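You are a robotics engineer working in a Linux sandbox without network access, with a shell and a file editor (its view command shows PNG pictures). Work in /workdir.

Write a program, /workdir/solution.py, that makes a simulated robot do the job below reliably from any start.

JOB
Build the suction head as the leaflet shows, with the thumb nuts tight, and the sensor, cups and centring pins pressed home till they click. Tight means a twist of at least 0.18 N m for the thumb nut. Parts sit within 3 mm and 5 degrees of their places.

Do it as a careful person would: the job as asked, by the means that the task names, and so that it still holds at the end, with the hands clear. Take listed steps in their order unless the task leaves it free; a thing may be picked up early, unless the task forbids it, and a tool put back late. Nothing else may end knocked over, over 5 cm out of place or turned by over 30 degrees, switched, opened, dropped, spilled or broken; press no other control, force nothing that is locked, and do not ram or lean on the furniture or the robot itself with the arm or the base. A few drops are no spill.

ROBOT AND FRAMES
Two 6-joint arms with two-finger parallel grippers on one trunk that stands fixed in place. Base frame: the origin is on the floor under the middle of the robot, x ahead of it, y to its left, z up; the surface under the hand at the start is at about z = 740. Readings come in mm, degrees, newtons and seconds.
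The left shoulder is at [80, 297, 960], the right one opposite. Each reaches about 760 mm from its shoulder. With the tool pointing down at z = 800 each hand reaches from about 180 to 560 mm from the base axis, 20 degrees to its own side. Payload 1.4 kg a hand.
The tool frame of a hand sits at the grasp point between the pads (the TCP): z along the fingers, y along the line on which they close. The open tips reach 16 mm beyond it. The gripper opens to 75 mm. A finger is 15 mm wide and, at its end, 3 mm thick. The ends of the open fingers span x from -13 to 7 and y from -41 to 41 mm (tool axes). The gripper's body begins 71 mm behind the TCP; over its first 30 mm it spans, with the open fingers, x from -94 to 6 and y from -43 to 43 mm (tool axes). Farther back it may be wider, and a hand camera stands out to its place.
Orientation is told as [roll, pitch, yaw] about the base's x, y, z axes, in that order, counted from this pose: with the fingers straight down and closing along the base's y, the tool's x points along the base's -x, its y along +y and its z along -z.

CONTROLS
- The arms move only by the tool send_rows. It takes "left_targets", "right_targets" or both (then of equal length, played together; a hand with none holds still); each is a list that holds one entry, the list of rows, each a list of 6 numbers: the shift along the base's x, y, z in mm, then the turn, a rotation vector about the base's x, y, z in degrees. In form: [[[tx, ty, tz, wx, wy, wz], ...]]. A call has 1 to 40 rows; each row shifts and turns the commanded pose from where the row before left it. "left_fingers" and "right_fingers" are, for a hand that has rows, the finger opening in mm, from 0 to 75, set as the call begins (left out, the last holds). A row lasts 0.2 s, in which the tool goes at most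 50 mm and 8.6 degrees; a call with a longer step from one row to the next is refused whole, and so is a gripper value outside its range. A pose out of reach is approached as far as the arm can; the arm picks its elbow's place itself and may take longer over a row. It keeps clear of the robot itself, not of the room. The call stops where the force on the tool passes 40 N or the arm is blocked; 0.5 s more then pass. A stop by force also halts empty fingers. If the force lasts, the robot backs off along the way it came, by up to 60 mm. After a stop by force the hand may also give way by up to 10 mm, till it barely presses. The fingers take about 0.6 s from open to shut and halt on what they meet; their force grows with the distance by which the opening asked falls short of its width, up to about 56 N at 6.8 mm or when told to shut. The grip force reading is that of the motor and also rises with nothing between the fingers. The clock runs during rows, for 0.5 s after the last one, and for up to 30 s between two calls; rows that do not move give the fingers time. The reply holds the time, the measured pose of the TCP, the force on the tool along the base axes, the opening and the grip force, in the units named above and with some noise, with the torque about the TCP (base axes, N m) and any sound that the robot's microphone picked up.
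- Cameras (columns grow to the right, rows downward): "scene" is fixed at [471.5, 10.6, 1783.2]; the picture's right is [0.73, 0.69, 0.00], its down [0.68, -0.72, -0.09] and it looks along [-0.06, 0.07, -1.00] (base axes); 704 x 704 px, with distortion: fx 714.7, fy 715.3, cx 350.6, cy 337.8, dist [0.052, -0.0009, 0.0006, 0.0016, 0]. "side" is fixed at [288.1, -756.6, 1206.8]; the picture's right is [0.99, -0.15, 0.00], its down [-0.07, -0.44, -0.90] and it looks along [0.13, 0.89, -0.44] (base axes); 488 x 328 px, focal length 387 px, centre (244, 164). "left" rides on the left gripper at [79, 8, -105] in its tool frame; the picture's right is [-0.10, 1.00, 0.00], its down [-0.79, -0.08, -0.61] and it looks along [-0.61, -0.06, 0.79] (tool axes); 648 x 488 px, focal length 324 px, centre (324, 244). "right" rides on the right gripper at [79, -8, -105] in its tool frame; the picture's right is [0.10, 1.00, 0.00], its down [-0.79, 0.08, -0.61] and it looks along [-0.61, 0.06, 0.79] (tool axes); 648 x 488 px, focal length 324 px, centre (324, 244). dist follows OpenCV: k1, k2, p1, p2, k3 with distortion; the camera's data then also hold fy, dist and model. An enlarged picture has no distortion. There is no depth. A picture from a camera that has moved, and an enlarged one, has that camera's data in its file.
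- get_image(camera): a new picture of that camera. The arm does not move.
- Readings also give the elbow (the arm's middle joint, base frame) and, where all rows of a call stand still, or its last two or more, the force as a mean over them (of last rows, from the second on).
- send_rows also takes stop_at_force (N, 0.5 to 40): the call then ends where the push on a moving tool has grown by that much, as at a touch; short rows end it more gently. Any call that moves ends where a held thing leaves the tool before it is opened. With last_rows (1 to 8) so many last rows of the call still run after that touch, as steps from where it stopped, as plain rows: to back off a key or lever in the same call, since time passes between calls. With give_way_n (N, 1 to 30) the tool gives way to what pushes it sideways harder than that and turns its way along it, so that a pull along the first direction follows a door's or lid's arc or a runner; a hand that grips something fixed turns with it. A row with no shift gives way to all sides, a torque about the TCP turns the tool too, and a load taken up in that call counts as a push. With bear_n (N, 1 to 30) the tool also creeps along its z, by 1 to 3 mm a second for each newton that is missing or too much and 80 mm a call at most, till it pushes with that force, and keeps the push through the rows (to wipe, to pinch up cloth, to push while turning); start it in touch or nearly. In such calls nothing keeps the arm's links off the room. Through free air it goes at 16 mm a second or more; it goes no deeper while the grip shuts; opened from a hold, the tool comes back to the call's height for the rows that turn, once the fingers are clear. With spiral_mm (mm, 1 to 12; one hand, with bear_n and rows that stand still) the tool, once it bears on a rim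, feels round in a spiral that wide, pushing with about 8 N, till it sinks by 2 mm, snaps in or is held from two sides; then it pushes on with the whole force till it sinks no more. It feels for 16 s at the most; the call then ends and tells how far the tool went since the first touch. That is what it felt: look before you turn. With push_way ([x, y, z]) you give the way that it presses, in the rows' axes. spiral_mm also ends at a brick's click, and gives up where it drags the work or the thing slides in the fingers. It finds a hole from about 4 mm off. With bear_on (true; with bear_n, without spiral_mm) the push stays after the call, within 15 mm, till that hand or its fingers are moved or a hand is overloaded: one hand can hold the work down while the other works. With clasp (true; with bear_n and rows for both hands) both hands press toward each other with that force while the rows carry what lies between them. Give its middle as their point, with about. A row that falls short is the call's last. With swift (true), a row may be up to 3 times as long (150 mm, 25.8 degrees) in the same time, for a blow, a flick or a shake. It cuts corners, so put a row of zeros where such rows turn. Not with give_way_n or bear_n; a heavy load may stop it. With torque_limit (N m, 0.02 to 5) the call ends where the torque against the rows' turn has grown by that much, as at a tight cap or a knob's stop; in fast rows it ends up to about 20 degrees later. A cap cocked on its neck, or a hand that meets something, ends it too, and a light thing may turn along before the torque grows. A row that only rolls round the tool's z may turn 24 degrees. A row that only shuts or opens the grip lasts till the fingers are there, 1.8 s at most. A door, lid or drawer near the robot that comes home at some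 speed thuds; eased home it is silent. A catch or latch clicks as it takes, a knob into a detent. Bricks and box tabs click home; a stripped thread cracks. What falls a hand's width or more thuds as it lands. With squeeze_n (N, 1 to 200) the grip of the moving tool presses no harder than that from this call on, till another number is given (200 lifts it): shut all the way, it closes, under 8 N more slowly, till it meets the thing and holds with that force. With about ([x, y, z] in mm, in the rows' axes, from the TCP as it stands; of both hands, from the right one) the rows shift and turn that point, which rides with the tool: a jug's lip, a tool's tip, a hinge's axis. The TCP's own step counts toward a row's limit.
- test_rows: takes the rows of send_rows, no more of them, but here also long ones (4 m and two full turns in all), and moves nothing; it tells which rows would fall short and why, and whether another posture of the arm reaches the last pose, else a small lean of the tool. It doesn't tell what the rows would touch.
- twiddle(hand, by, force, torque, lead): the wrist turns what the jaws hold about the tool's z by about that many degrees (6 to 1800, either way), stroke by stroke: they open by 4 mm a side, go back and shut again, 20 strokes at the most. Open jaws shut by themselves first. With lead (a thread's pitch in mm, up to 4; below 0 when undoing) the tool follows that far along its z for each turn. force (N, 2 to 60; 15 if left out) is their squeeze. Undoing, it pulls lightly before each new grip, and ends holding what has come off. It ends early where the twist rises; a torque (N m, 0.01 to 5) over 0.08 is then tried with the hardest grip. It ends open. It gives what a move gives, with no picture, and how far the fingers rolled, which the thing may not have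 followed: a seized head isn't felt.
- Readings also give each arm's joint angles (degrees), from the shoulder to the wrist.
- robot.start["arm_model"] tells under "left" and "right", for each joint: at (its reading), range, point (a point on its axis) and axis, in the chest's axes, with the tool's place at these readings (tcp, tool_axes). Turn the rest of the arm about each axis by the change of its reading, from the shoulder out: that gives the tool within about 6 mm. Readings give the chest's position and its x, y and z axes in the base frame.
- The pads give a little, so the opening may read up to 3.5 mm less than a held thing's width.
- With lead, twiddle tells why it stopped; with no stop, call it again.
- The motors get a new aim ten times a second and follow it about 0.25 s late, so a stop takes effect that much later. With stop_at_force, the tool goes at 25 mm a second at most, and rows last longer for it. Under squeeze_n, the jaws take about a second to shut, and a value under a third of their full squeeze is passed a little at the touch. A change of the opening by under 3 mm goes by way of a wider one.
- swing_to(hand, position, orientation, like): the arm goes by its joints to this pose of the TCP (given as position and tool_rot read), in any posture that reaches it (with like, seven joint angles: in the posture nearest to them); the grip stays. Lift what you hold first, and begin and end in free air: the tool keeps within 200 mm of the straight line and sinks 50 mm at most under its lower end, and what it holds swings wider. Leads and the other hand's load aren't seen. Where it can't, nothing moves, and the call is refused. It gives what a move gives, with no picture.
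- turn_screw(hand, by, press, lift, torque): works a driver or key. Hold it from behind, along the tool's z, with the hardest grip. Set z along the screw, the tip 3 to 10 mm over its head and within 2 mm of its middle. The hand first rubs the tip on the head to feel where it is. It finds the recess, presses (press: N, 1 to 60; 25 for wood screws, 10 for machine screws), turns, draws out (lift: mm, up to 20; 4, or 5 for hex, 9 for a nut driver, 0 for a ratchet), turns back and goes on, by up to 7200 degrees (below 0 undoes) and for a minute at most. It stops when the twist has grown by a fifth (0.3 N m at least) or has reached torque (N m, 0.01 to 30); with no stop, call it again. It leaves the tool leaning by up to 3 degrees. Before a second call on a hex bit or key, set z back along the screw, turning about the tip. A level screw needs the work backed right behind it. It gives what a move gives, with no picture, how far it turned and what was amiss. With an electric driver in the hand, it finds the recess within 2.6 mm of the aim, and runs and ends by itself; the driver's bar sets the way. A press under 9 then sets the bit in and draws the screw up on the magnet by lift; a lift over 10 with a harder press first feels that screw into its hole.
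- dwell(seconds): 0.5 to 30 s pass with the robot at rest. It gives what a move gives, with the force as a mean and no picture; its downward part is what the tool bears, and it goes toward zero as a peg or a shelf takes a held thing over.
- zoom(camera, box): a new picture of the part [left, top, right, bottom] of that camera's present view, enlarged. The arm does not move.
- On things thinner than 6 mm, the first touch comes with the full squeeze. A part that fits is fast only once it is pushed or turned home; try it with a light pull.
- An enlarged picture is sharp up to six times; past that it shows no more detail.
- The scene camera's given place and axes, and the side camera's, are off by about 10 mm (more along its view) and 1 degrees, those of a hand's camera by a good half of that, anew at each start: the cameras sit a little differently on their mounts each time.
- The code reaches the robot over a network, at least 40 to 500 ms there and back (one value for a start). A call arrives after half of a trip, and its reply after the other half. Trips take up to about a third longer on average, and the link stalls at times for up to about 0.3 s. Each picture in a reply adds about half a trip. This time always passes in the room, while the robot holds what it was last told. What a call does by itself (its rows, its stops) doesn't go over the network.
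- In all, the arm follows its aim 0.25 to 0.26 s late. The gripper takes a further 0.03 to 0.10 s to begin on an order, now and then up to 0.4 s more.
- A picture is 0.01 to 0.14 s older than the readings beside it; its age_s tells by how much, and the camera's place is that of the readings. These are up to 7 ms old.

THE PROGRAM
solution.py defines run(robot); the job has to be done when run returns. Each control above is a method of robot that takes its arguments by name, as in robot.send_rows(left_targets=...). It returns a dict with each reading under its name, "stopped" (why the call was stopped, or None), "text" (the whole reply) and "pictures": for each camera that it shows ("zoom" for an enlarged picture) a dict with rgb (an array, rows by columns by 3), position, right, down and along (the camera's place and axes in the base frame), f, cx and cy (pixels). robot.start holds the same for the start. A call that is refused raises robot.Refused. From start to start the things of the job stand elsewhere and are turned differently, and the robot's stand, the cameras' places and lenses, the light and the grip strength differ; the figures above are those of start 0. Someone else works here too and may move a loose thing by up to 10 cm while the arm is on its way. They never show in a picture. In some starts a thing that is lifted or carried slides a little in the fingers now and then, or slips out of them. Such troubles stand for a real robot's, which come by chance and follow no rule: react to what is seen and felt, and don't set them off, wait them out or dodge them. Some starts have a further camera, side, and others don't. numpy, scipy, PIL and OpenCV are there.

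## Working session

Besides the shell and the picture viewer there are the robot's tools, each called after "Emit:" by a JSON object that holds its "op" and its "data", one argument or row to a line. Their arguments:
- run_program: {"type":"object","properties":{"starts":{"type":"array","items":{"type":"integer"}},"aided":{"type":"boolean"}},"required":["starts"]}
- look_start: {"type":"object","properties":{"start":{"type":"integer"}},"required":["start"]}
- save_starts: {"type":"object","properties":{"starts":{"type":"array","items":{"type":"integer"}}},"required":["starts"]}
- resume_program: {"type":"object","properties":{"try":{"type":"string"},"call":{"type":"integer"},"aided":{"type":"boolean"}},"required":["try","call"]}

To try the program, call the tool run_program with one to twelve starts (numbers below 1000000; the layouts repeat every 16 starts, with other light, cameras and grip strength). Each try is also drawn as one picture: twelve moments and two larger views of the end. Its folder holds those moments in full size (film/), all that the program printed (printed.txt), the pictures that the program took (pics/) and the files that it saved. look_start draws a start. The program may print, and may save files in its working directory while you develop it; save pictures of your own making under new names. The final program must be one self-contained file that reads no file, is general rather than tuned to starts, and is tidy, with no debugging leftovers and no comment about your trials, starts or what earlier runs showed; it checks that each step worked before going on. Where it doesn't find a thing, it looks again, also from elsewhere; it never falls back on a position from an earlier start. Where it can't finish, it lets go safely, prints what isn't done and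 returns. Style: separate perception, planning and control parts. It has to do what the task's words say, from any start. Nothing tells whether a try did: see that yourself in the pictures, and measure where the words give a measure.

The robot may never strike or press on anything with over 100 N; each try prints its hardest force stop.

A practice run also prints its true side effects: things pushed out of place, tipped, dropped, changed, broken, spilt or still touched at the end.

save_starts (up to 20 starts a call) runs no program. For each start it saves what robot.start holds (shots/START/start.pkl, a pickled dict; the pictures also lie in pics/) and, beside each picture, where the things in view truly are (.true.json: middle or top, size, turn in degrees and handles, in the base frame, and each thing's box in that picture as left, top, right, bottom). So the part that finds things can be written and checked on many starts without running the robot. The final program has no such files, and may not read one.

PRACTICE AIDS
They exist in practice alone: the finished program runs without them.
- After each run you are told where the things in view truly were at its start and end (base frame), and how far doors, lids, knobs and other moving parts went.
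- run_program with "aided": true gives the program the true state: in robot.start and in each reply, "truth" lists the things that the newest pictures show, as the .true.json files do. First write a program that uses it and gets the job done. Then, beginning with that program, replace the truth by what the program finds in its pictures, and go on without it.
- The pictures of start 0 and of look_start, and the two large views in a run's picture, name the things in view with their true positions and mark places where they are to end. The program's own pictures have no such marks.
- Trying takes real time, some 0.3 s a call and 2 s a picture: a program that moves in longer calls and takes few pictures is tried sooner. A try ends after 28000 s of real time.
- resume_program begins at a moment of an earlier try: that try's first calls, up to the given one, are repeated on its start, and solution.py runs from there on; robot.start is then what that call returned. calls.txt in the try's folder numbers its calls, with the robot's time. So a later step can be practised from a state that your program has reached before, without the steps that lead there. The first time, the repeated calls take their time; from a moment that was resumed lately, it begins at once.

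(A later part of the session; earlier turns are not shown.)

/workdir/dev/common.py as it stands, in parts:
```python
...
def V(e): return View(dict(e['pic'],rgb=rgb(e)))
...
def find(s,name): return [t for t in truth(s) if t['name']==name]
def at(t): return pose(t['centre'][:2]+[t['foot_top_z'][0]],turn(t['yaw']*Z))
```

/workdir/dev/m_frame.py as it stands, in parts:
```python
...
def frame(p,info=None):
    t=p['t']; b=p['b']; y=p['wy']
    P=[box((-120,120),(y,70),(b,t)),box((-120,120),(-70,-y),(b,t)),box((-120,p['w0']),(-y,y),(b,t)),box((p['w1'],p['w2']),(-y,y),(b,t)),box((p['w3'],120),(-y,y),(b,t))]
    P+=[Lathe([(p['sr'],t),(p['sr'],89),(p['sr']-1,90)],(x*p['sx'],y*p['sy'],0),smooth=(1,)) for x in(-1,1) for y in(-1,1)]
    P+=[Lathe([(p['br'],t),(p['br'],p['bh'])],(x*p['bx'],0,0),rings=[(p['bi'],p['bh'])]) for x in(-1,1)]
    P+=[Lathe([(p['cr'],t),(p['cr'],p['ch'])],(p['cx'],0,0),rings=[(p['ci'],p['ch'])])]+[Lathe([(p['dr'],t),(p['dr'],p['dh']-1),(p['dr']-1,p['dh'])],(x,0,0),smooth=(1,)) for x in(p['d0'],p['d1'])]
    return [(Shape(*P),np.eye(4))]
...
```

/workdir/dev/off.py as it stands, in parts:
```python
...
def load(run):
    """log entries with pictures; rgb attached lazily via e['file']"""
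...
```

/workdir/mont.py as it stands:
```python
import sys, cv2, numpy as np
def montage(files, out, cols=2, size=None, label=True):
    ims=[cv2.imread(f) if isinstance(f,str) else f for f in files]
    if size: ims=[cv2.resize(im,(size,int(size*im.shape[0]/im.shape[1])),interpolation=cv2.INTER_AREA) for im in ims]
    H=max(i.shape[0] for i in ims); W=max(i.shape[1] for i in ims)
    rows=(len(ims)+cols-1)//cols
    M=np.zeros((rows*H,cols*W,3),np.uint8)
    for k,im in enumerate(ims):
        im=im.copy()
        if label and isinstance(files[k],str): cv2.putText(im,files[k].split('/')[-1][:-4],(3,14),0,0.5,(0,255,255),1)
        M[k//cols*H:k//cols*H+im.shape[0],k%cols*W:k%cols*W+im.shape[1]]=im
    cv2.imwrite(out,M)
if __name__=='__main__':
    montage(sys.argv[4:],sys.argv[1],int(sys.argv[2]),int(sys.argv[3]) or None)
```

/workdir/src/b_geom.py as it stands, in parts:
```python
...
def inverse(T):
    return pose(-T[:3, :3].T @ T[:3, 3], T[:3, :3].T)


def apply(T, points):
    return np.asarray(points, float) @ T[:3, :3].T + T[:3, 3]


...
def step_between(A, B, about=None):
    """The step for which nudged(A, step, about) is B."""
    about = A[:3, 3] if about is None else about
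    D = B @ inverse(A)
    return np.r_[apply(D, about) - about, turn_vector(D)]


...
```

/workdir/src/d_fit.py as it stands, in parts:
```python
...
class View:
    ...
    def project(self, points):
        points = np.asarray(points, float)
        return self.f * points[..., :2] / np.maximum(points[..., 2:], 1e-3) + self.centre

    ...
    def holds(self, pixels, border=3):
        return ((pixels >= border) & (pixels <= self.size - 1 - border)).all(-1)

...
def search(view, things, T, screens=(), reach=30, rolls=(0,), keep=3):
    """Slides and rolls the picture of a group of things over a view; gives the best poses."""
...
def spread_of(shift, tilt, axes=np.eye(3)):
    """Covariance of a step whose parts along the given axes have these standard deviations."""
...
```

Emit:
{"op": "run_program", "data": {
  "starts": [17,19,20,21,22,23,24,27,28,29,30,31],
  "aided": true
}}

```text
start 17: the program ran to its end; ended at 9 s after 15 calls; force stops 0; side effects: none; picture: runs/007_start17/film.png
truly, at the start (base frame, mm): suction head frame middle [445.0, 37.0, 785.0], turned -87.0 degrees; vacuum block middle [294.0, -274.0, 766.0], turned -47.0 degrees; spacer sleeve middle [386.0, 410.0, 762.0], turned 53.0 degrees; spacer sleeve middle [397.0, 250.0, 762.0], turned -88.0 degrees; spacer sleeve middle [407.0, 187.0, 762.0], turned 174.0 degrees; spacer sleeve middle [620.0, 52.0, 762.0], turned 68.0 degrees; cup rail middle [325.0, 109.0, 756.0], turned 83.0 degrees; cup rail middle [567.0, 32.0, 756.0], turned -93.0 degrees; tray sensor middle [518.0, -221.0, 793.0], turned 87.0 degrees; thumb nut middle [620.0, 250.0, 748.0], turned -58.0 degrees; thumb nut middle [274.0, 372.0, 748.0], turned 138.0 degrees; thumb nut middle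 [511.0, 247.0, 748.0], turned 149.0 degrees; thumb nut middle [635.0, 196.0, 748.0], turned -139.0 degrees; suction cup middle [491.0, -160.0, 766.0], turned -66.0 degrees; suction cup middle [474.0, -262.0, 754.0], turned 166.0 degrees; suction cup middle [347.0, -211.0, 766.0], turned 152.0 degrees
truly, at the end (base frame, mm): suction head frame middle [445.0, 37.0, 785.0], turned -87.0 degrees; vacuum block middle [294.0, -274.0, 766.0], turned -47.0 degrees; spacer sleeve middle [386.0, 410.0, 762.0], turned 53.0 degrees; spacer sleeve middle [397.0, 250.0, 762.0], turned -88.0 degrees; spacer sleeve middle [407.0, 187.0, 762.0], turned 174.0 degrees; spacer sleeve middle [620.0, 52.0, 762.0], turned 68.0 degrees; cup rail middle [325.0, 109.0, 756.0], turned 83.0 degrees; cup rail middle [567.0, 32.0, 756.0], turned -93.0 degrees; tray sensor middle [518.0, -221.0, 793.0], turned 87.0 degrees; thumb nut middle [620.0, 250.0, 748.0], turned -58.0 degrees; thumb nut middle [274.0, 372.0, 748.0], turned 138.0 degrees; thumb nut middle [511.0, 247.0, 748.0], turned 149.0 degrees; thumb nut middle [635.0, 196.0, 748.0], turned -139.0 degrees; suction cup middle [491.0, -160.0, 766.0], turned -66.0 degrees; suction cup middle [474.0, -262.0, 754.0], turned 166.0 degrees; suction cup middle [347.0, -211.0, 766.0], turned 152.0 degrees

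start 19: the program ran to its end; ended at 5 s after 16 calls; force stops 0; side effects: none; picture: runs/007_start19/film.png
truly, at the start (base frame, mm): suction head frame middle [428.0, -78.0, 785.0], turned -91.0 degrees; vacuum block middle [541.0, -245.0, 769.0], turned 57.0 degrees; spacer sleeve middle [635.0, 104.0, 762.0], turned 62.0 degrees; spacer sleeve middle [618.0, -6.0, 762.0], turned -176.0 degrees; spacer sleeve middle [498.0, 259.0, 762.0], turned -155.0 degrees; spacer sleeve middle [650.0, 168.0, 762.0], turned -134.0 degrees; cup rail middle [307.0, -109.0, 756.0], turned -97.0 degrees; cup rail middle [580.0, -75.0, 756.0], turned -90.0 degrees; tray sensor middle [545.0, -360.0, 793.0], turned 90.0 degrees; thumb nut middle [294.0, 84.0, 748.0], turned 1.0 degrees; thumb nut middle [567.0, 97.0, 760.0], turned -146.0 degrees; thumb nut middle [426.0, 227.0, 748.0], turned 91.0 degrees; thumb nut middle [586.0, 264.0, 748.0], turned -98.0 degrees; suction cup middle [284.0, -265.0, 754.0], turned 32.0 degrees; suction cup middle [556.0, -413.0, 754.0], turned 74.0 degrees; suction cup middle [501.0, -411.0, 754.0], turned 89.0 degrees
truly, at the end (base frame, mm): suction head frame middle [428.0, -78.0, 785.0], turned -91.0 degrees; vacuum block middle [541.0, -245.0, 769.0], turned 57.0 degrees; spacer sleeve middle [635.0, 104.0, 762.0], turned 62.0 degrees; spacer sleeve middle [618.0, -6.0, 762.0], turned -176.0 degrees; spacer sleeve middle [498.0, 259.0, 762.0], turned -155.0 degrees; spacer sleeve middle [650.0, 168.0, 762.0], turned -134.0 degrees; cup rail middle [307.0, -109.0, 756.0], turned -97.0 degrees; cup rail middle [580.0, -75.0, 756.0], turned -90.0 degrees; tray sensor middle [545.0, -360.0, 793.0],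 turned 90.0 degrees; thumb nut middle [294.0, 84.0, 748.0], turned 1.0 degrees; thumb nut middle [567.0, 97.0, 760.0], turned -146.0 degrees; thumb nut middle [426.0, 227.0, 748.0], turned 91.0 degrees; thumb nut middle [586.0, 264.0, 748.0], turned -98.0 degrees; suction cup middle [284.0, -265.0, 754.0], turned 32.0 degrees; suction cup middle [556.0, -413.0, 754.0], turned 74.0 degrees; suction cup middle [501.0, -411.0, 754.0], turned 89.0 degrees

start 20: the program ran to its end; ended at 6 s after 15 calls; force stops 0; side effects: none; picture: runs/007_start20/film.png
truly, at the start (base frame, mm): suction head frame middle [420.0, 158.0, 785.0], turned -97.0 degrees; vacuum block middle [484.0, -13.0, 769.0], turned -31.0 degrees; spacer sleeve middle [469.0, 370.0, 774.0], turned -123.0 degrees; spacer sleeve middle [595.0, 350.0, 762.0], turned 53.0 degrees; spacer sleeve middle [397.0, 470.0, 748.0], turned 0.0 degrees; spacer sleeve middle [506.0, 473.0, 748.0], turned 180.0 degrees; cup rail middle [283.0, 137.0, 756.0], turned -96.0 degrees; cup rail middle [540.0, 140.0, 756.0], turned 92.0 degrees; tray sensor middle [525.0, -124.0, 793.0], turned 95.0 degrees; thumb nut middle [581.0, 437.0, 748.0], turned -84.0 degrees; thumb nut middle [589.0, 129.0, 748.0], turned -7.0 degrees; thumb nut middle [239.0, 474.0, 748.0], turned 64.0 degrees; thumb nut middle [546.0, 484.0, 748.0], turned -75.0 degrees; suction cup middle [215.0, 147.0, 754.0], turned 28.0 degrees; suction cup middle [266.0, -52.0, 754.0], turned -75.0 degrees; suction cup middle [387.0, 6.0, 754.0], turned -158.0 degrees
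truly, at the end (base frame, mm): suction head frame middle [420.0, 158.0, 785.0], turned -97.0 degrees; vacuum block middle [484.0, -13.0, 769.0], turned -31.0 degrees; spacer sleeve middle [469.0, 370.0, 774.0], turned -123.0 degrees; spacer sleeve middle [595.0, 350.0, 762.0], turned 53.0 degrees; spacer sleeve middle [397.0, 470.0, 748.0], turned 0.0 degrees; spacer sleeve middle [506.0, 473.0, 748.0], turned 180.0 degrees; cup rail middle [283.0, 137.0, 756.0], turned -96.0 degrees; cup rail middle [540.0, 140.0, 756.0], turned 92.0 degrees; tray sensor middle [525.0, -124.0, 793.0], turned 95.0 degrees; thumb nut middle [581.0, 437.0, 748.0], turned -84.0 degrees; thumb nut middle [589.0, 129.0, 748.0], turned -7.0 degrees; thumb nut middle [239.0, 474.0, 748.0], turned 64.0 degrees; thumb nut middle [546.0, 484.0, 748.0], turned -75.0 degrees; suction cup middle [215.0, 147.0, 754.0], turned 28.0 degrees; suction cup middle [266.0, -52.0, 754.0], turned -75.0 degrees; suction cup middle [387.0, 6.0, 754.0], turned -158.0 degrees

start 21: the program ran to its end; ended at 7 s after 16 calls; force stops 0; side effects: none; picture: runs/007_start21/film.png
truly, at the start (base frame, mm): suction head frame middle [456.0, 63.0, 785.0], turned -92.0 degrees; vacuum block middle [586.0, -290.0, 760.0], turned -140.0 degrees; spacer sleeve middle [632.0, 338.0, 748.0], turned 89.0 degrees; spacer sleeve middle [572.0, 223.0, 762.0], turned -47.0 degrees; spacer sleeve middle [405.0, 299.0, 774.0], turned -151.0 degrees; spacer sleeve middle [505.0, 412.0, 762.0], turned 8.0 degrees; cup rail middle [340.0, 67.0, 756.0], turned -92.0 degrees; cup rail middle [606.0, 78.0, 756.0], turned -94.0 degrees; tray sensor middle [545.0, -210.0, 793.0], turned 90.0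 degrees; thumb nut middle [570.0, 397.0, 751.0], turned 6.0 degrees; thumb nut middle [342.0, 452.0, 748.0], turned -66.0 degrees; thumb nut middle [332.0, 284.0, 760.0], turned -145.0 degrees; thumb nut middle [422.0, 430.0, 748.0], turned -157.0 degrees; suction cup middle [525.0, -270.0, 754.0], turned 76.0 degrees; suction cup middle [611.0, -77.0, 754.0], turned -115.0 degrees; suction cup middle [291.0, -106.0, 754.0], turned -98.0 degrees
truly, at the end (base frame, mm): suction head frame middle [456.0, 63.0, 785.0], turned -92.0 degrees; vacuum block middle [586.0, -290.0, 760.0], turned -140.0 degrees; spacer sleeve middle [632.0, 338.0, 748.0], turned 89.0 degrees; spacer sleeve middle [572.0, 223.0, 762.0], turned -47.0 degrees; spacer sleeve middle [405.0, 299.0, 774.0], turned -151.0 degrees; spacer sleeve middle [505.0, 412.0, 762.0], turned 8.0 degrees; cup rail middle [340.0, 67.0, 756.0], turned -92.0 degrees; cup rail middle [606.0, 78.0, 756.0], turned -94.0 degrees; tray sensor middle [545.0, -210.0, 793.0], turned 90.0 degrees; thumb nut middle [570.0, 397.0, 751.0], turned 6.0 degrees; thumb nut middle [342.0, 452.0, 748.0], turned -66.0 degrees; thumb nut middle [332.0, 284.0, 760.0], turned -145.0 degrees; thumb nut middle [422.0, 430.0, 748.0], turned -157.0 degrees; suction cup middle [525.0, -270.0, 754.0], turned 76.0 degrees; suction cup middle [611.0, -77.0, 754.0], turned -115.0 degrees; suction cup middle [291.0, -106.0, 754.0], turned -98.0 degrees

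start 22: the program ran to its end; ended at 9 s after 17 calls; force stops 0; side effects: none; picture: runs/007_start22/film.png
truly, at the start (base frame, mm): suction head frame middle [507.0, 4.0, 785.0], turned -89.0 degrees; vacuum block middle [682.0, -233.0, 760.0], turned -103.0 degrees; spacer sleeve middle [644.0, 194.0, 774.0], turned 178.0 degrees; spacer sleeve middle [622.0, 146.0, 762.0], turned -168.0 degrees; spacer sleeve middle [336.0, 247.0, 762.0], turned -137.0 degrees; spacer sleeve middle [389.0, 310.0, 762.0], turned 92.0 degrees; cup rail middle [360.0, 11.0, 756.0], turned -84.0 degrees; cup rail middle [631.0, -66.0, 756.0], turned -93.0 degrees; tray sensor middle [576.0, -335.0, 793.0], turned 89.0 degrees; thumb nut middle [407.0, 240.0, 760.0], turned 35.0 degrees; thumb nut middle [339.0, 194.0, 748.0], turned -123.0 degrees; thumb nut middle [560.0, 321.0, 748.0], turned -70.0 degrees; thumb nut middle [620.0, 267.0, 760.0], turned 156.0 degrees; suction cup middle [355.0, -339.0, 766.0], turned -151.0 degrees; suction cup middle [468.0, -180.0, 754.0], turned 151.0 degrees; suction cup middle [518.0, -306.0, 766.0], turned 90.0 degrees
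truly, at the end (base frame, mm): suction head frame middle [507.0, 4.0, 785.0], turned -89.0 degrees; vacuum block middle [682.0, -233.0, 760.0], turned -103.0 degrees; spacer sleeve middle [644.0, 194.0, 774.0], turned 178.0 degrees; spacer sleeve middle [622.0, 146.0, 762.0], turned -168.0 degrees; spacer sleeve middle [336.0, 247.0, 762.0], turned -137.0 degrees; spacer sleeve middle [389.0, 310.0, 762.0], turned 92.0 degrees; cup rail middle [360.0, 11.0, 756.0], turned -84.0 degrees; cup rail middle [631.0, -66.0, 756.0], turned -93.0 degrees; tray sensor middle [576.0, -335.0, 793.0], turned 89.0 degrees; thumb nut middle [407.0, 240.0, 760.0], turned 35.0 degrees; thumb nut middle [339.0, 194.0, 748.0], turned -123.0 degrees; thumb nut middle [560.0, 321.0, 748.0], turned -70.0 degrees; thumb nut middle [620.0, 267.0, 760.0], turned 156.0 degrees; suction cup middle [355.0, -339.0, 766.0], turned -151.0 degrees; suction cup middle [468.0, -180.0, 754.0], turned 151.0 degrees; suction cup middle [518.0, -306.0, 766.0], turned 90.0 degrees

start 23: the program ran to its end; ended at 7 s after 15 calls; force stops 0; side effects: none; picture: runs/007_start23/film.png
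truly, at the start (base frame, mm): suction head frame middle [500.0, -75.0, 785.0], turned -90.0 degrees; vacuum block middle [418.0, -237.0, 768.0], turned 131.0 degrees; spacer sleeve middle [418.0, 92.0, 762.0], turned 46.0 degrees; spacer sleeve middle [659.0, 112.0, 762.0], turned 99.0 degrees; spacer sleeve middle [454.0, 313.0, 748.0], turned 171.0 degrees; spacer sleeve middle [314.0, 222.0, 762.0], turned 164.0 degrees; cup rail middle [371.0, -17.0, 756.0], turned -89.0 degrees; cup rail middle [665.0, -57.0, 756.0], turned 95.0 degrees; tray sensor middle [595.0, -360.0, 793.0], turned 90.0 degrees; thumb nut middle [322.0, 89.0, 748.0], turned 156.0 degrees; thumb nut middle [528.0, 128.0, 748.0], turned -24.0 degrees; thumb nut middle [586.0, 81.0, 748.0], turned -144.0 degrees; thumb nut middle [695.0, 248.0, 751.0], turned 33.0 degrees; suction cup middle [363.0, -445.0, 754.0], turned -136.0 degrees; suction cup middle [573.0, -237.0, 754.0], turned -159.0 degrees; suction cup middle [348.0, -336.0, 755.0], turned -135.0 degrees
truly, at the end (base frame, mm): suction head frame middle [500.0, -75.0, 785.0], turned -90.0 degrees; vacuum block middle [418.0, -237.0, 768.0], turned 131.0 degrees; spacer sleeve middle [418.0, 92.0, 762.0], turned 46.0 degrees; spacer sleeve middle [659.0, 112.0, 762.0], turned 99.0 degrees; spacer sleeve middle [454.0, 313.0, 748.0], turned 171.0 degrees; spacer sleeve middle [314.0, 222.0, 762.0], turned 164.0 degrees; cup rail middle [371.0, -17.0, 756.0], turned -89.0 degrees; cup rail middle [665.0, -57.0, 756.0], turned 95.0 degrees; tray sensor middle [595.0, -360.0, 793.0], turned 90.0 degrees; thumb nut middle [322.0, 89.0, 748.0], turned 156.0 degrees; thumb nut middle [528.0, 128.0, 748.0], turned -24.0 degrees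; thumb nut middle [586.0, 81.0, 748.0], turned -144.0 degrees; thumb nut middle [695.0, 248.0, 751.0], turned 33.0 degrees; suction cup middle [363.0, -445.0, 754.0], turned -136.0 degrees; suction cup middle [573.0, -237.0, 754.0], turned -159.0 degrees; suction cup middle [348.0, -336.0, 755.0], turned -135.0 degrees

start 24: the program ran to its end; ended at 16 s after 16 calls; force stops 0; side effects: none; picture: runs/007_start24/film.png
truly, at the start (base frame, mm): suction head frame middle [439.0, 30.0, 785.0], turned -94.0 degrees; vacuum block middle [454.0, -319.0, 767.0], turned 73.0 degrees; spacer sleeve middle [584.0, 161.0, 762.0], turned 140.0 degrees; spacer sleeve middle [526.0, 288.0, 774.0], turned -46.0 degrees; spacer sleeve middle [302.0, 204.0, 762.0], turned -29.0 degrees; spacer sleeve middle [626.0, 275.0, 762.0], turned 10.0 degrees; cup rail middle [277.0, 54.0, 756.0], turned 92.0 degrees; cup rail middle [582.0, -12.0, 756.0], turned -74.0 degrees; tray sensor middle [545.0, -260.0, 793.0], turned 90.0 degrees; thumb nut middle [619.0, 235.0, 748.0], turned 25.0 degrees; thumb nut middle [439.0, 201.0, 748.0], turned 41.0 degrees; thumb nut middle [321.0, 280.0, 760.0], turned 148.0 degrees; thumb nut middle [349.0, 392.0, 748.0], turned 93.0 degrees; suction cup middle [283.0, -177.0, 754.0], turned 92.0 degrees; suction cup middle [609.0, -328.0, 754.0], turned 17.0 degrees; suction cup middle [266.0, -267.0, 754.0], turned -165.0 degrees
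truly, at the end (base frame, mm): suction head frame middle [439.0, 30.0, 785.0], turned -94.0 degrees; vacuum block middle [454.0, -319.0, 767.0], turned 73.0 degrees; spacer sleeve middle [584.0, 161.0, 762.0], turned 140.0 degrees; spacer sleeve middle [526.0, 288.0, 774.0], turned -46.0 degrees; spacer sleeve middle [302.0, 204.0, 762.0], turned -29.0 degrees; spacer sleeve middle [626.0, 275.0, 762.0], turned 10.0 degrees; cup rail middle [277.0, 54.0, 756.0], turned 92.0 degrees; cup rail middle [582.0, -12.0, 756.0], turned -74.0 degrees; tray sensor middle [545.0, -260.0, 793.0], turned 90.0 degrees; thumb nut middle [619.0, 235.0, 748.0], turned 25.0 degrees; thumb nut middle [439.0, 201.0, 748.0], turned 41.0 degrees; thumb nut middle [321.0, 280.0, 760.0], turned 148.0 degrees; thumb nut middle [349.0, 392.0, 748.0], turned 93.0 degrees; suction cup middle [283.0, -177.0, 754.0], turned 92.0 degrees; suction cup middle [609.0, -328.0, 754.0], turned 17.0 degrees; suction cup middle [266.0, -267.0, 754.0], turned -165.0 degrees

start 27: the program ran to its end; ended at 9 s after 17 calls; force stops 0; side effects: none; picture: runs/007_start27/film.png
truly, at the start (base frame, mm): suction head frame middle [522.0, 46.0, 785.0], turned -90.0 degrees; vacuum block middle [416.0, -311.0, 766.0], turned 173.0 degrees; spacer sleeve middle [596.0, 365.0, 748.0], turned -14.0 degrees; spacer sleeve middle [343.0, 322.0, 762.0], turned 143.0 degrees; spacer sleeve middle [457.0, 335.0, 774.0], turned -4.0 degrees; spacer sleeve middle [647.0, 366.0, 762.0], turned 129.0 degrees; cup rail middle [372.0, 29.0, 756.0], turned -92.0 degrees; cup rail middle [659.0, 26.0, 756.0], turned -103.0 degrees; tray sensor middle [595.0, -260.0, 793.0], turned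 90.0 degrees; thumb nut middle [498.0, 178.0, 755.0], turned -161.0 degrees; thumb nut middle [319.0, 273.0, 748.0], turned 118.0 degrees; thumb nut middle [448.0, 177.0, 755.0], turned -85.0 degrees; thumb nut middle [670.0, 290.0, 748.0], turned -129.0 degrees; suction cup middle [467.0, -186.0, 766.0], turned -136.0 degrees; suction cup middle [557.0, -281.0, 766.0], turned 17.0 degrees; suction cup middle [675.0, -118.0, 754.0], turned -97.0 degrees
truly, at the end (base frame, mm): suction head frame middle [522.0, 46.0, 785.0], turned -90.0 degrees; vacuum block middle [416.0, -311.0, 766.0], turned 173.0 degrees; spacer sleeve middle [596.0, 365.0, 748.0], turned -14.0 degrees; spacer sleeve middle [343.0, 322.0, 762.0], turned 143.0 degrees; spacer sleeve middle [457.0, 335.0, 774.0], turned -4.0 degrees; spacer sleeve middle [647.0, 366.0, 762.0], turned 129.0 degrees; cup rail middle [372.0, 29.0, 756.0], turned -92.0 degrees; cup rail middle [659.0, 26.0, 756.0], turned -103.0 degrees; tray sensor middle [595.0, -260.0, 793.0], turned 90.0 degrees; thumb nut middle [498.0, 178.0, 755.0], turned -161.0 degrees; thumb nut middle [319.0, 273.0, 748.0], turned 118.0 degrees; thumb nut middle [448.0, 177.0, 755.0], turned -85.0 degrees; thumb nut middle [670.0, 290.0, 748.0], turned -129.0 degrees; suction cup middle [467.0, -186.0, 766.0], turned -136.0 degrees; suction cup middle [557.0, -281.0, 766.0], turned 17.0 degrees; suction cup middle [675.0, -118.0, 754.0], turned -97.0 degrees

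start 28: the program ran to its end; ended at 6 s after 17 calls; force stops 0; side effects: none; picture: runs/007_start28/film.png
truly, at the start (base frame, mm): suction head frame middle [399.0, 61.0, 785.0], turned -78.0 degrees; vacuum block middle [527.0, -276.0, 766.0], turned -65.0 degrees; spacer sleeve middle [342.0, 223.0, 762.0], turned -14.0 degrees; spacer sleeve middle [570.0, 288.0, 762.0], turned 88.0 degrees; spacer sleeve middle [410.0, 236.0, 748.0], turned 0.0 degrees; spacer sleeve middle [215.0, 180.0, 762.0], turned 150.0 degrees; cup rail middle [267.0, 107.0, 756.0], turned 93.0 degrees; cup rail middle [530.0, 75.0, 756.0], turned -90.0 degrees; tray sensor middle [495.0, -210.0, 793.0], turned 90.0 degrees; thumb nut middle [610.0, 325.0, 748.0], turned 73.0 degrees; thumb nut middle [582.0, 154.0, 748.0], turned 70.0 degrees; thumb nut middle [582.0, 417.0, 748.0], turned 50.0 degrees; thumb nut middle [527.0, 420.0, 748.0], turned 139.0 degrees; suction cup middle [227.0, -94.0, 754.0], turned 17.0 degrees; suction cup middle [582.0, -247.0, 754.0], turned 171.0 degrees; suction cup middle [402.0, -283.0, 754.0], turned -42.0 degrees
truly, at the end (base frame, mm): suction head frame middle [399.0, 61.0, 785.0], turned -78.0 degrees; vacuum block middle [527.0, -276.0, 766.0], turned -65.0 degrees; spacer sleeve middle [342.0, 223.0, 762.0], turned -14.0 degrees; spacer sleeve middle [570.0, 288.0, 762.0], turned 88.0 degrees; spacer sleeve middle [410.0, 236.0, 748.0], turned 0.0 degrees; spacer sleeve middle [215.0, 180.0, 762.0], turned 150.0 degrees; cup rail middle [267.0, 107.0, 756.0], turned 93.0 degrees; cup rail middle [530.0, 75.0, 756.0], turned -90.0 degrees; tray sensor middle [495.0, -210.0, 793.0], turned 90.0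 degrees; thumb nut middle [610.0, 325.0, 748.0], turned 73.0 degrees; thumb nut middle [582.0, 154.0, 748.0], turned 70.0 degrees; thumb nut middle [582.0, 417.0, 748.0], turned 50.0 degrees; thumb nut middle [527.0, 420.0, 748.0], turned 139.0 degrees; suction cup middle [227.0, -94.0, 754.0], turned 17.0 degrees; suction cup middle [582.0, -247.0, 754.0], turned 171.0 degrees; suction cup middle [402.0, -283.0, 754.0], turned -42.0 degrees

start 29: the program ran to its end; ended at 13 s after 16 calls; force stops 0; side effects: none; picture: runs/007_start29/film.png
truly, at the start (base frame, mm): suction head frame middle [484.0, 74.0, 785.0], turned -90.0 degrees; vacuum block middle [614.0, -268.0, 767.0], turned 54.0 degrees; spacer sleeve middle [312.0, 273.0, 762.0], turned -147.0 degrees; spacer sleeve middle [669.0, -7.0, 762.0], turned -78.0 degrees; spacer sleeve middle [359.0, 432.0, 762.0], turned -19.0 degrees; spacer sleeve middle [681.0, 383.0, 762.0], turned -24.0 degrees; cup rail middle [358.0, 112.0, 756.0], turned -88.0 degrees; cup rail middle [610.0, 71.0, 756.0], turned -85.0 degrees; tray sensor middle [595.0, -210.0, 793.0], turned 90.0 degrees; thumb nut middle [648.0, 220.0, 748.0], turned 177.0 degrees; thumb nut middle [331.0, 385.0, 748.0], turned 65.0 degrees; thumb nut middle [487.0, 225.0, 748.0], turned 155.0 degrees; thumb nut middle [318.0, 341.0, 748.0], turned -90.0 degrees; suction cup middle [402.0, -132.0, 766.0], turned 117.0 degrees; suction cup middle [579.0, -171.0, 766.0], turned -14.0 degrees; suction cup middle [479.0, -135.0, 766.0], turned -156.0 degrees
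truly, at the end (base frame, mm): suction head frame middle [484.0, 74.0, 785.0], turned -90.0 degrees; vacuum block middle [614.0, -268.0, 767.0], turned 54.0 degrees; spacer sleeve middle [312.0, 273.0, 762.0], turned -147.0 degrees; spacer sleeve middle [669.0, -7.0, 762.0], turned -78.0 degrees; spacer sleeve middle [359.0, 432.0, 762.0], turned -19.0 degrees; spacer sleeve middle [681.0, 383.0, 762.0], turned -24.0 degrees; cup rail middle [358.0, 112.0, 756.0], turned -88.0 degrees; cup rail middle [610.0, 71.0, 756.0], turned -85.0 degrees; tray sensor middle [595.0, -210.0, 793.0], turned 90.0 degrees; thumb nut middle [648.0, 220.0, 748.0], turned 177.0 degrees; thumb nut middle [331.0, 385.0, 748.0], turned 65.0 degrees; thumb nut middle [487.0, 225.0, 748.0], turned 155.0 degrees; thumb nut middle [318.0, 341.0, 748.0], turned -90.0 degrees; suction cup middle [402.0, -132.0, 766.0], turned 117.0 degrees; suction cup middle [579.0, -171.0, 766.0], turned -14.0 degrees; suction cup middle [479.0, -135.0, 766.0], turned -156.0 degrees

start 30: the program ran to its end; ended at 5 s after 16 calls; force stops 0; side effects: none; picture: runs/007_start30/film.png
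truly, at the start (base frame, mm): suction head frame middle [477.0, 125.0, 785.0], turned -88.0 degrees; vacuum block middle [538.0, -246.0, 768.0], turned -82.0 degrees; spacer sleeve middle [641.0, 272.0, 762.0], turned -109.0 degrees; spacer sleeve middle [348.0, 387.0, 774.0], turned -172.0 degrees; spacer sleeve middle [531.0, 456.0, 762.0], turned 177.0 degrees; spacer sleeve middle [341.0, 478.0, 762.0], turned 74.0 degrees; cup rail middle [320.0, 159.0, 756.0], turned -74.0 degrees; cup rail middle [608.0, 79.0, 756.0], turned -89.0 degrees; tray sensor middle [587.0, -195.0, 793.0], turned 95.0 degrees; thumb nut middle [443.0, 279.0, 748.0], turned -100.0 degrees; thumb nut middle [323.0, 304.0, 752.0], turned -172.0 degrees; thumb nut middle [592.0, 282.0, 748.0], turned 94.0 degrees; thumb nut middle [415.0, 460.0, 752.0], turned -178.0 degrees; suction cup middle [460.0, -277.0, 752.0], turned 102.0 degrees; suction cup middle [404.0, -38.0, 754.0], turned -40.0 degrees; suction cup middle [656.0, -188.0, 754.0], turned 41.0 degrees
truly, at the end (base frame, mm): suction head frame middle [477.0, 125.0, 785.0], turned -88.0 degrees; vacuum block middle [538.0, -246.0, 768.0], turned -82.0 degrees; spacer sleeve middle [641.0, 272.0, 762.0], turned -109.0 degrees; spacer sleeve middle [348.0, 387.0, 774.0], turned -172.0 degrees; spacer sleeve middle [531.0, 456.0, 762.0], turned 177.0 degrees; spacer sleeve middle [341.0, 478.0, 762.0], turned 74.0 degrees; cup rail middle [320.0, 159.0, 756.0], turned -74.0 degrees; cup rail middle [608.0, 79.0, 756.0], turned -89.0 degrees; tray sensor middle [587.0, -195.0, 793.0], turned 95.0 degrees; thumb nut middle [443.0, 279.0, 748.0], turned -100.0 degrees; thumb nut middle [323.0, 304.0, 752.0], turned -172.0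 degrees; thumb nut middle [592.0, 282.0, 748.0], turned 94.0 degrees; thumb nut middle [415.0, 460.0, 752.0], turned -178.0 degrees; suction cup middle [460.0, -277.0, 752.0], turned 102.0 degrees; suction cup middle [404.0, -38.0, 754.0], turned -40.0 degrees; suction cup middle [656.0, -188.0, 754.0], turned 41.0 degrees

start 31: the program ran to its end; ended at 7 s after 15 calls; force stops 0; side effects: none; picture: runs/007_start31/film.png
truly, at the start (base frame, mm): suction head frame middle [375.0, 55.0, 785.0], turned -89.0 degrees; vacuum block middle [489.0, -85.0, 767.0], turned 94.0 degrees; spacer sleeve middle [516.0, 419.0, 762.0], turned 62.0 degrees; spacer sleeve middle [223.0, 371.0, 762.0], turned -155.0 degrees; spacer sleeve middle [570.0, 191.0, 762.0], turned 15.0 degrees; spacer sleeve middle [362.0, 386.0, 774.0], turned 26.0 degrees; cup rail middle [266.0, 112.0, 756.0], turned -90.0 degrees; cup rail middle [495.0, 102.0, 756.0], turned 81.0 degrees; tray sensor middle [495.0, -210.0, 793.0], turned 90.0 degrees; thumb nut middle [239.0, 281.0, 748.0], turned -112.0 degrees; thumb nut middle [403.0, 229.0, 748.0], turned 59.0 degrees; thumb nut middle [520.0, 371.0, 760.0], turned -166.0 degrees; thumb nut middle [344.0, 319.0, 760.0], turned 14.0 degrees; suction cup middle [404.0, -91.0, 752.0], turned -159.0 degrees; suction cup middle [442.0, -160.0, 766.0], turned -68.0 degrees; suction cup middle [483.0, -286.0, 754.0], turned 104.0 degrees
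truly, at the end (base frame, mm): suction head frame middle [375.0, 55.0, 785.0], turned -89.0 degrees; vacuum block middle [489.0, -85.0, 767.0], turned 94.0 degrees; spacer sleeve middle [516.0, 419.0, 762.0], turned 62.0 degrees; spacer sleeve middle [223.0, 371.0, 762.0], turned -155.0 degrees; spacer sleeve middle [570.0, 191.0, 762.0], turned 15.0 degrees; spacer sleeve middle [362.0, 386.0, 774.0], turned 26.0 degrees; cup rail middle [266.0, 112.0, 756.0], turned -90.0 degrees; cup rail middle [495.0, 102.0, 756.0], turned 81.0 degrees; tray sensor middle [495.0, -210.0, 793.0], turned 90.0 degrees; thumb nut middle [239.0, 281.0, 748.0], turned -112.0 degrees; thumb nut middle [403.0, 229.0, 748.0], turned 59.0 degrees; thumb nut middle [520.0, 371.0, 760.0], turned -166.0 degrees; thumb nut middle [344.0, 319.0, 760.0], turned 14.0 degrees; suction cup middle [404.0, -91.0, 752.0], turned -159.0 degrees; suction cup middle [442.0, -160.0, 766.0], turned -68.0 degrees; suction cup middle [483.0, -286.0, 754.0], turned 104.0 degrees
```

```bash
cd /workdir; python3 mont.py v/a.png 4 480 $(for s in 17 19 20 21 22 23 24 27 28 29 30 31; do ls runs/007_start$s/pics/*scene.png | tail -1; done); ls runs/007_start17 runs/007_start17/pics | tr '\n' ' '
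```

```text
runs/007_start17: calls.txt film film.png log.pkl pics printed.txt solution.py  runs/007_start17/pics: 000_left.json 000_left.png 000_right.json 000_right.png 000_scene.json 000_scene.png 000_side.json 000_side.png 004_scene.json 004_scene.png 005_zoom.json 005_zoom.png 006_zoom.json 006_zoom.png 007_zoom.json 007_zoom.png 008_zoom.json 008_zoom.png 009_zoom.json 009_zoom.png 010_zoom.json 010_zoom.png 011_zoom.json 011_zoom.png 012_zoom.json 012_zoom.png 013_zoom.json 013_zoom.png 014_zoom.json 014_zoom.png 015_zoom.json 015_zoom.png 016_zoom.json 016_zoom.png 
```

View /workdir/v/a.png

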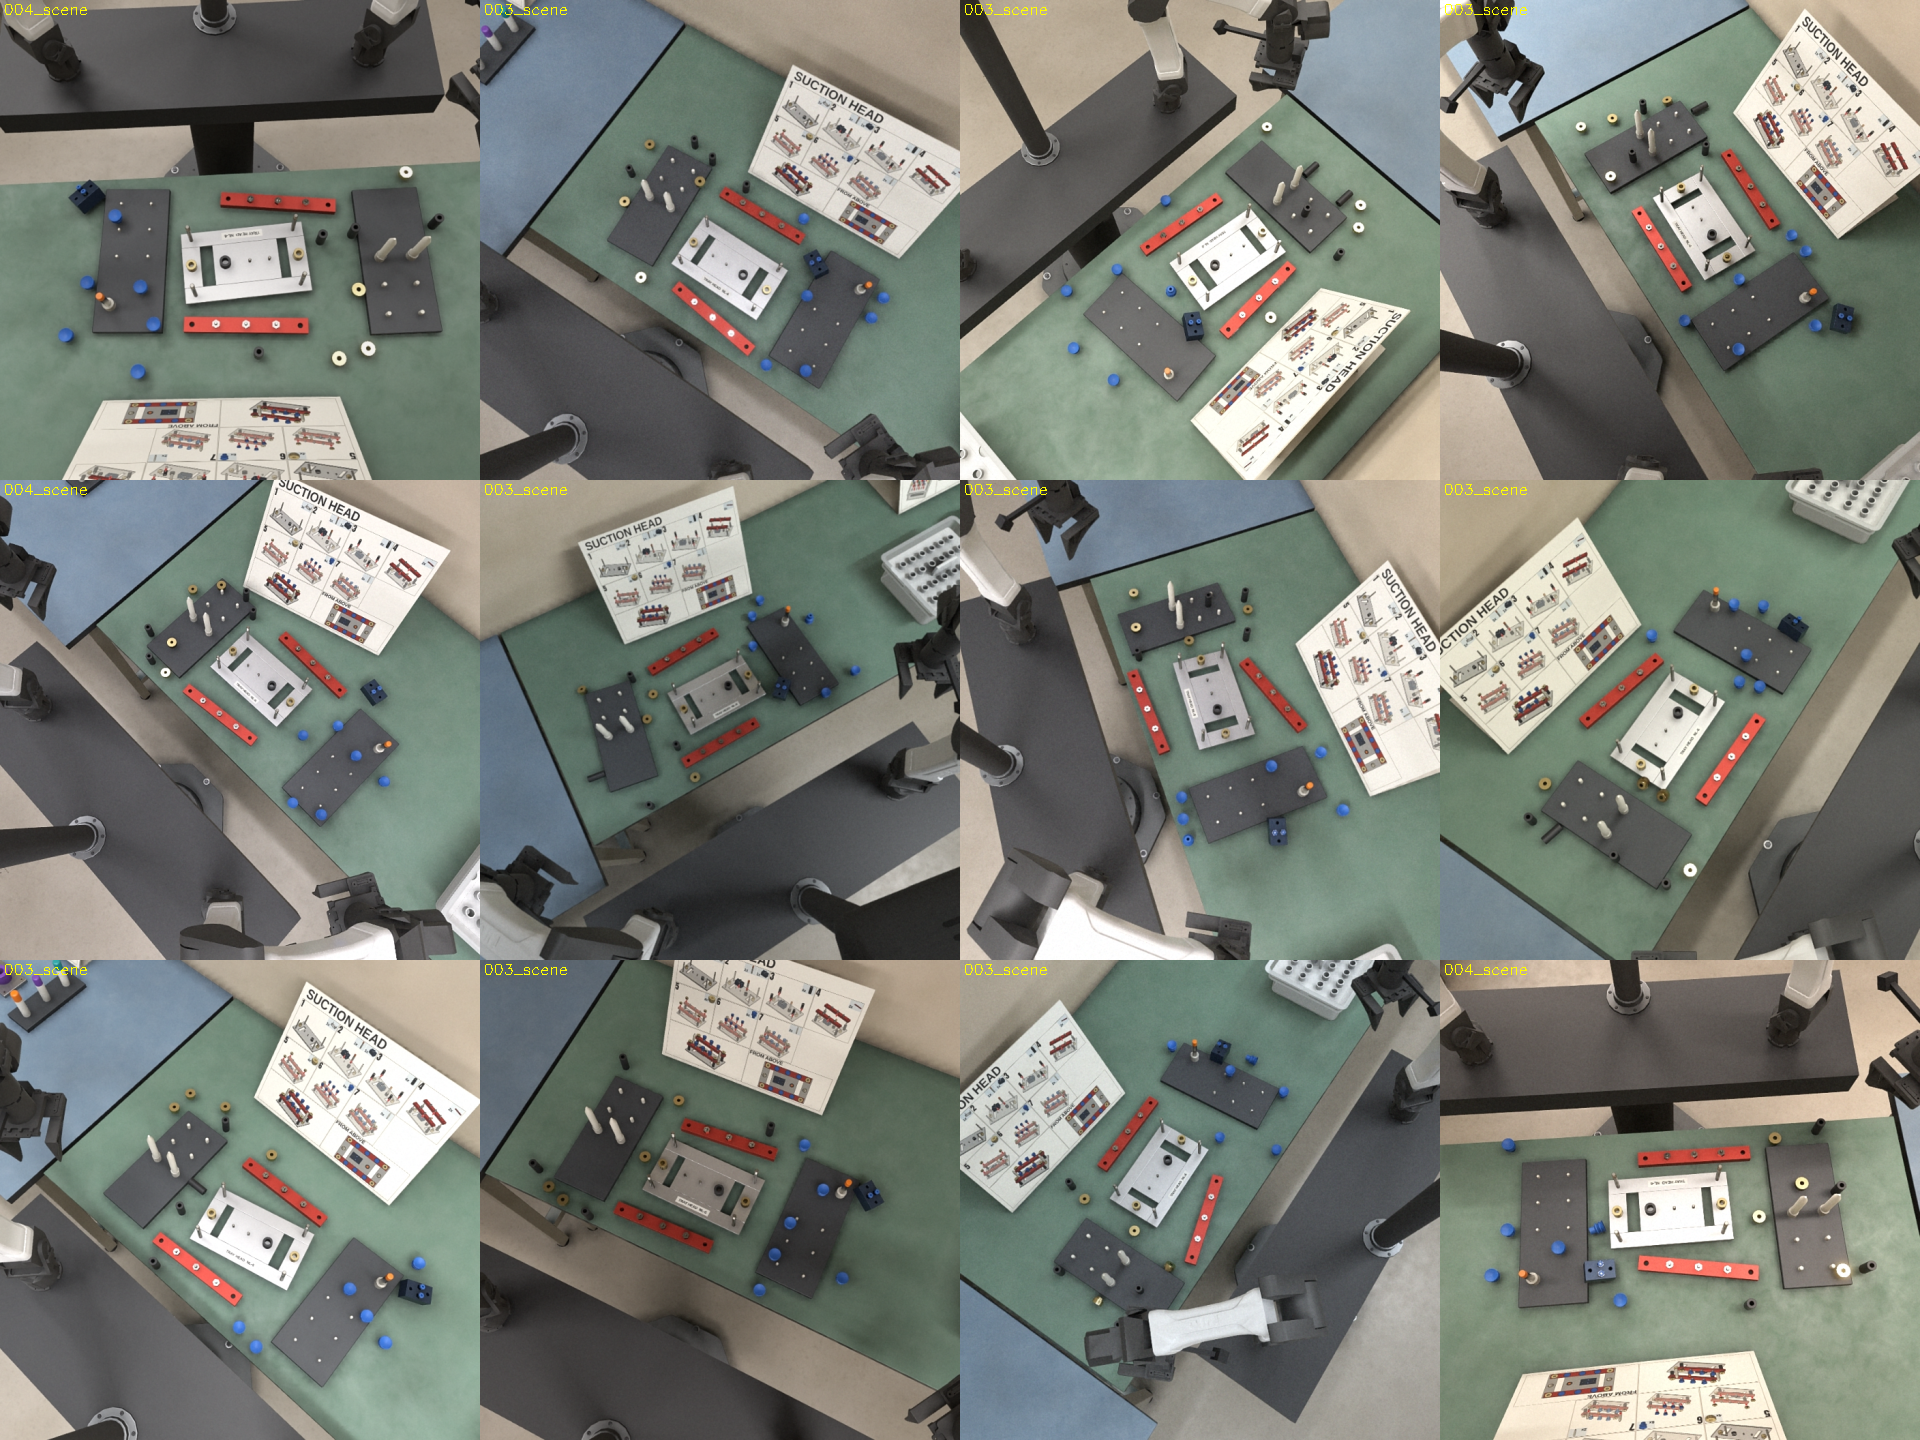

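```bash
cd /workdir; cat runs/007_start30/printed.txt | head -3; cat > dev/m_tray.py <<'E'
from common import *
exec(open('/workdir/dev/m_frame.py').read().split("par=dict")[0].split('\n',1)[1])
F=frame(dict(t=14,b=8,wy=40,w0=-85,w1=-66,w2=60,w3=85,sr=3.9,sx=100,sy=55,br=9.9,bh=34,bx=102.5,bi=5,cr=10.8,ch=34,cx=38,ci=6.1,dr=2.9,dh=26,d0=-47,d1=-9))
def scene(s):
    L,P=load(f'007_start{s}'); vs=[V(e) for e in P[1:]]; W=at(find(s%16,'suction head frame')[0])
    T=inverse(vs[0].told)@W
    v=min(vs,key=lambda v:np.linalg.norm(v.project(T[:3,3])-352))
    f=max((fit(vs,F,t,spread_of(15,1.5),reach=10,rounds=4) for t in search(v,F,T,reach=60,rolls=(-2,0,2))),key=lambda s:s.support)
    return vs,W@inverse(f.T),f
def rect(vs,C,z,k=1.5):
    xs=np.arange(950,150,-1/k); ys=np.arange(560,-520,-1/k); g=np.stack([*np.meshgrid(xs,ys,indexing='ij'),np.full((len(xs),len(ys)),z)],-1)
    p=apply(inverse(C),g); out=np.zeros(g.shape,np.uint8)
    for v in vs:
        u=v.project(p).astype(np.float32); m=v.holds(u); out[m]=cv2.remap(v.rgb,u,None,1)[m][:,::-1]
    return out
if __name__=='__main__':
  for s in(17,19,20,21,22,23,24,27,28,29,30,31):
    vs,C,f=scene(s); print(s,len(vs),round(vs[0].f),round(f.support,2),step_between(vs[0].told,C).round(1),np.sqrt(np.diag(np.linalg.inv(f.information))).round(2),{np.round(v.told[:3,2],3).tobytes() for v in vs}.__len__())
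    if s==28: cv2.imwrite('/workdir/v/a.png',rect(vs,C,752))
E
cd dev; time python3 m_tray.py
```

```text
17 12 2329 0.81 [ 8.4 -8.  -2.1 -0.7 -0.2 -0.2] [0.04 0.06 0.27 0.08 0.06 0.02] 1
19 13 2111 0.77 [-4.1 -1.8 43.2 -0.1  0.6 -0.8] [0.04 0.08 0.39 0.09 0.07 0.02] 1
20 12 2584 0.76 [ 6.4 -0.5  2.3 -0.6 -0.1  0.6] [0.03 0.07 0.49 0.09 0.06 0.02] 1
21 13 2070 0.74 [-1.7 12.2 13.6 -0.8 -0.2  0.4] [0.04 0.06 0.46 0.09 0.06 0.03] 1
22 14 1812 0.78 [-3.7  9.7  5.4 -0.7  1.   0.1] [0.05 0.06 0.48 0.11 0.07 0.03] 1
23 12 1784 0.65 [-29.    2.9  15.7   1.2  -0.7   0.8] [0.05 0.06 0.57 0.12 0.08 0.03] 1
24 13 1986 0.84 [ 3.4 -0.7 -6.9  0.3 -0.1 -0.2] [0.03 0.04 0.47 0.07 0.05 0.03] 1
27 14 2910 0.78 [ 6.8  3.5 -9.   0.4 -0.9 -0.2] [0.03 0.07 0.57 0.09 0.05 0.03] 1
28 14 2070 0.74 [-18.4   3.6   6.2   0.6  -0.2   0.4] [0.04 0.08 0.36 0.09 0.06 0.02] 1
29 13 2228 0.84 [-2.4  2.7 -9.9 -0.4  0.3  0.4] [0.03 0.05 0.38 0.09 0.05 0.02] 1
30 13 2470 0.76 [  4.1  -3.8 -20.4   0.   -0.   -0.4] [0.06 0.06 0.55 0.1  0.07 0.03] 1
31 12 2232 0.8 [  6.6  -2.6 -11.9   0.2   0.4   0.4] [0.04 0.06 0.27 0.08 0.06 0.02] 1
real	0m33.934s
user	0m31.443s
sys	0m2.726s
```

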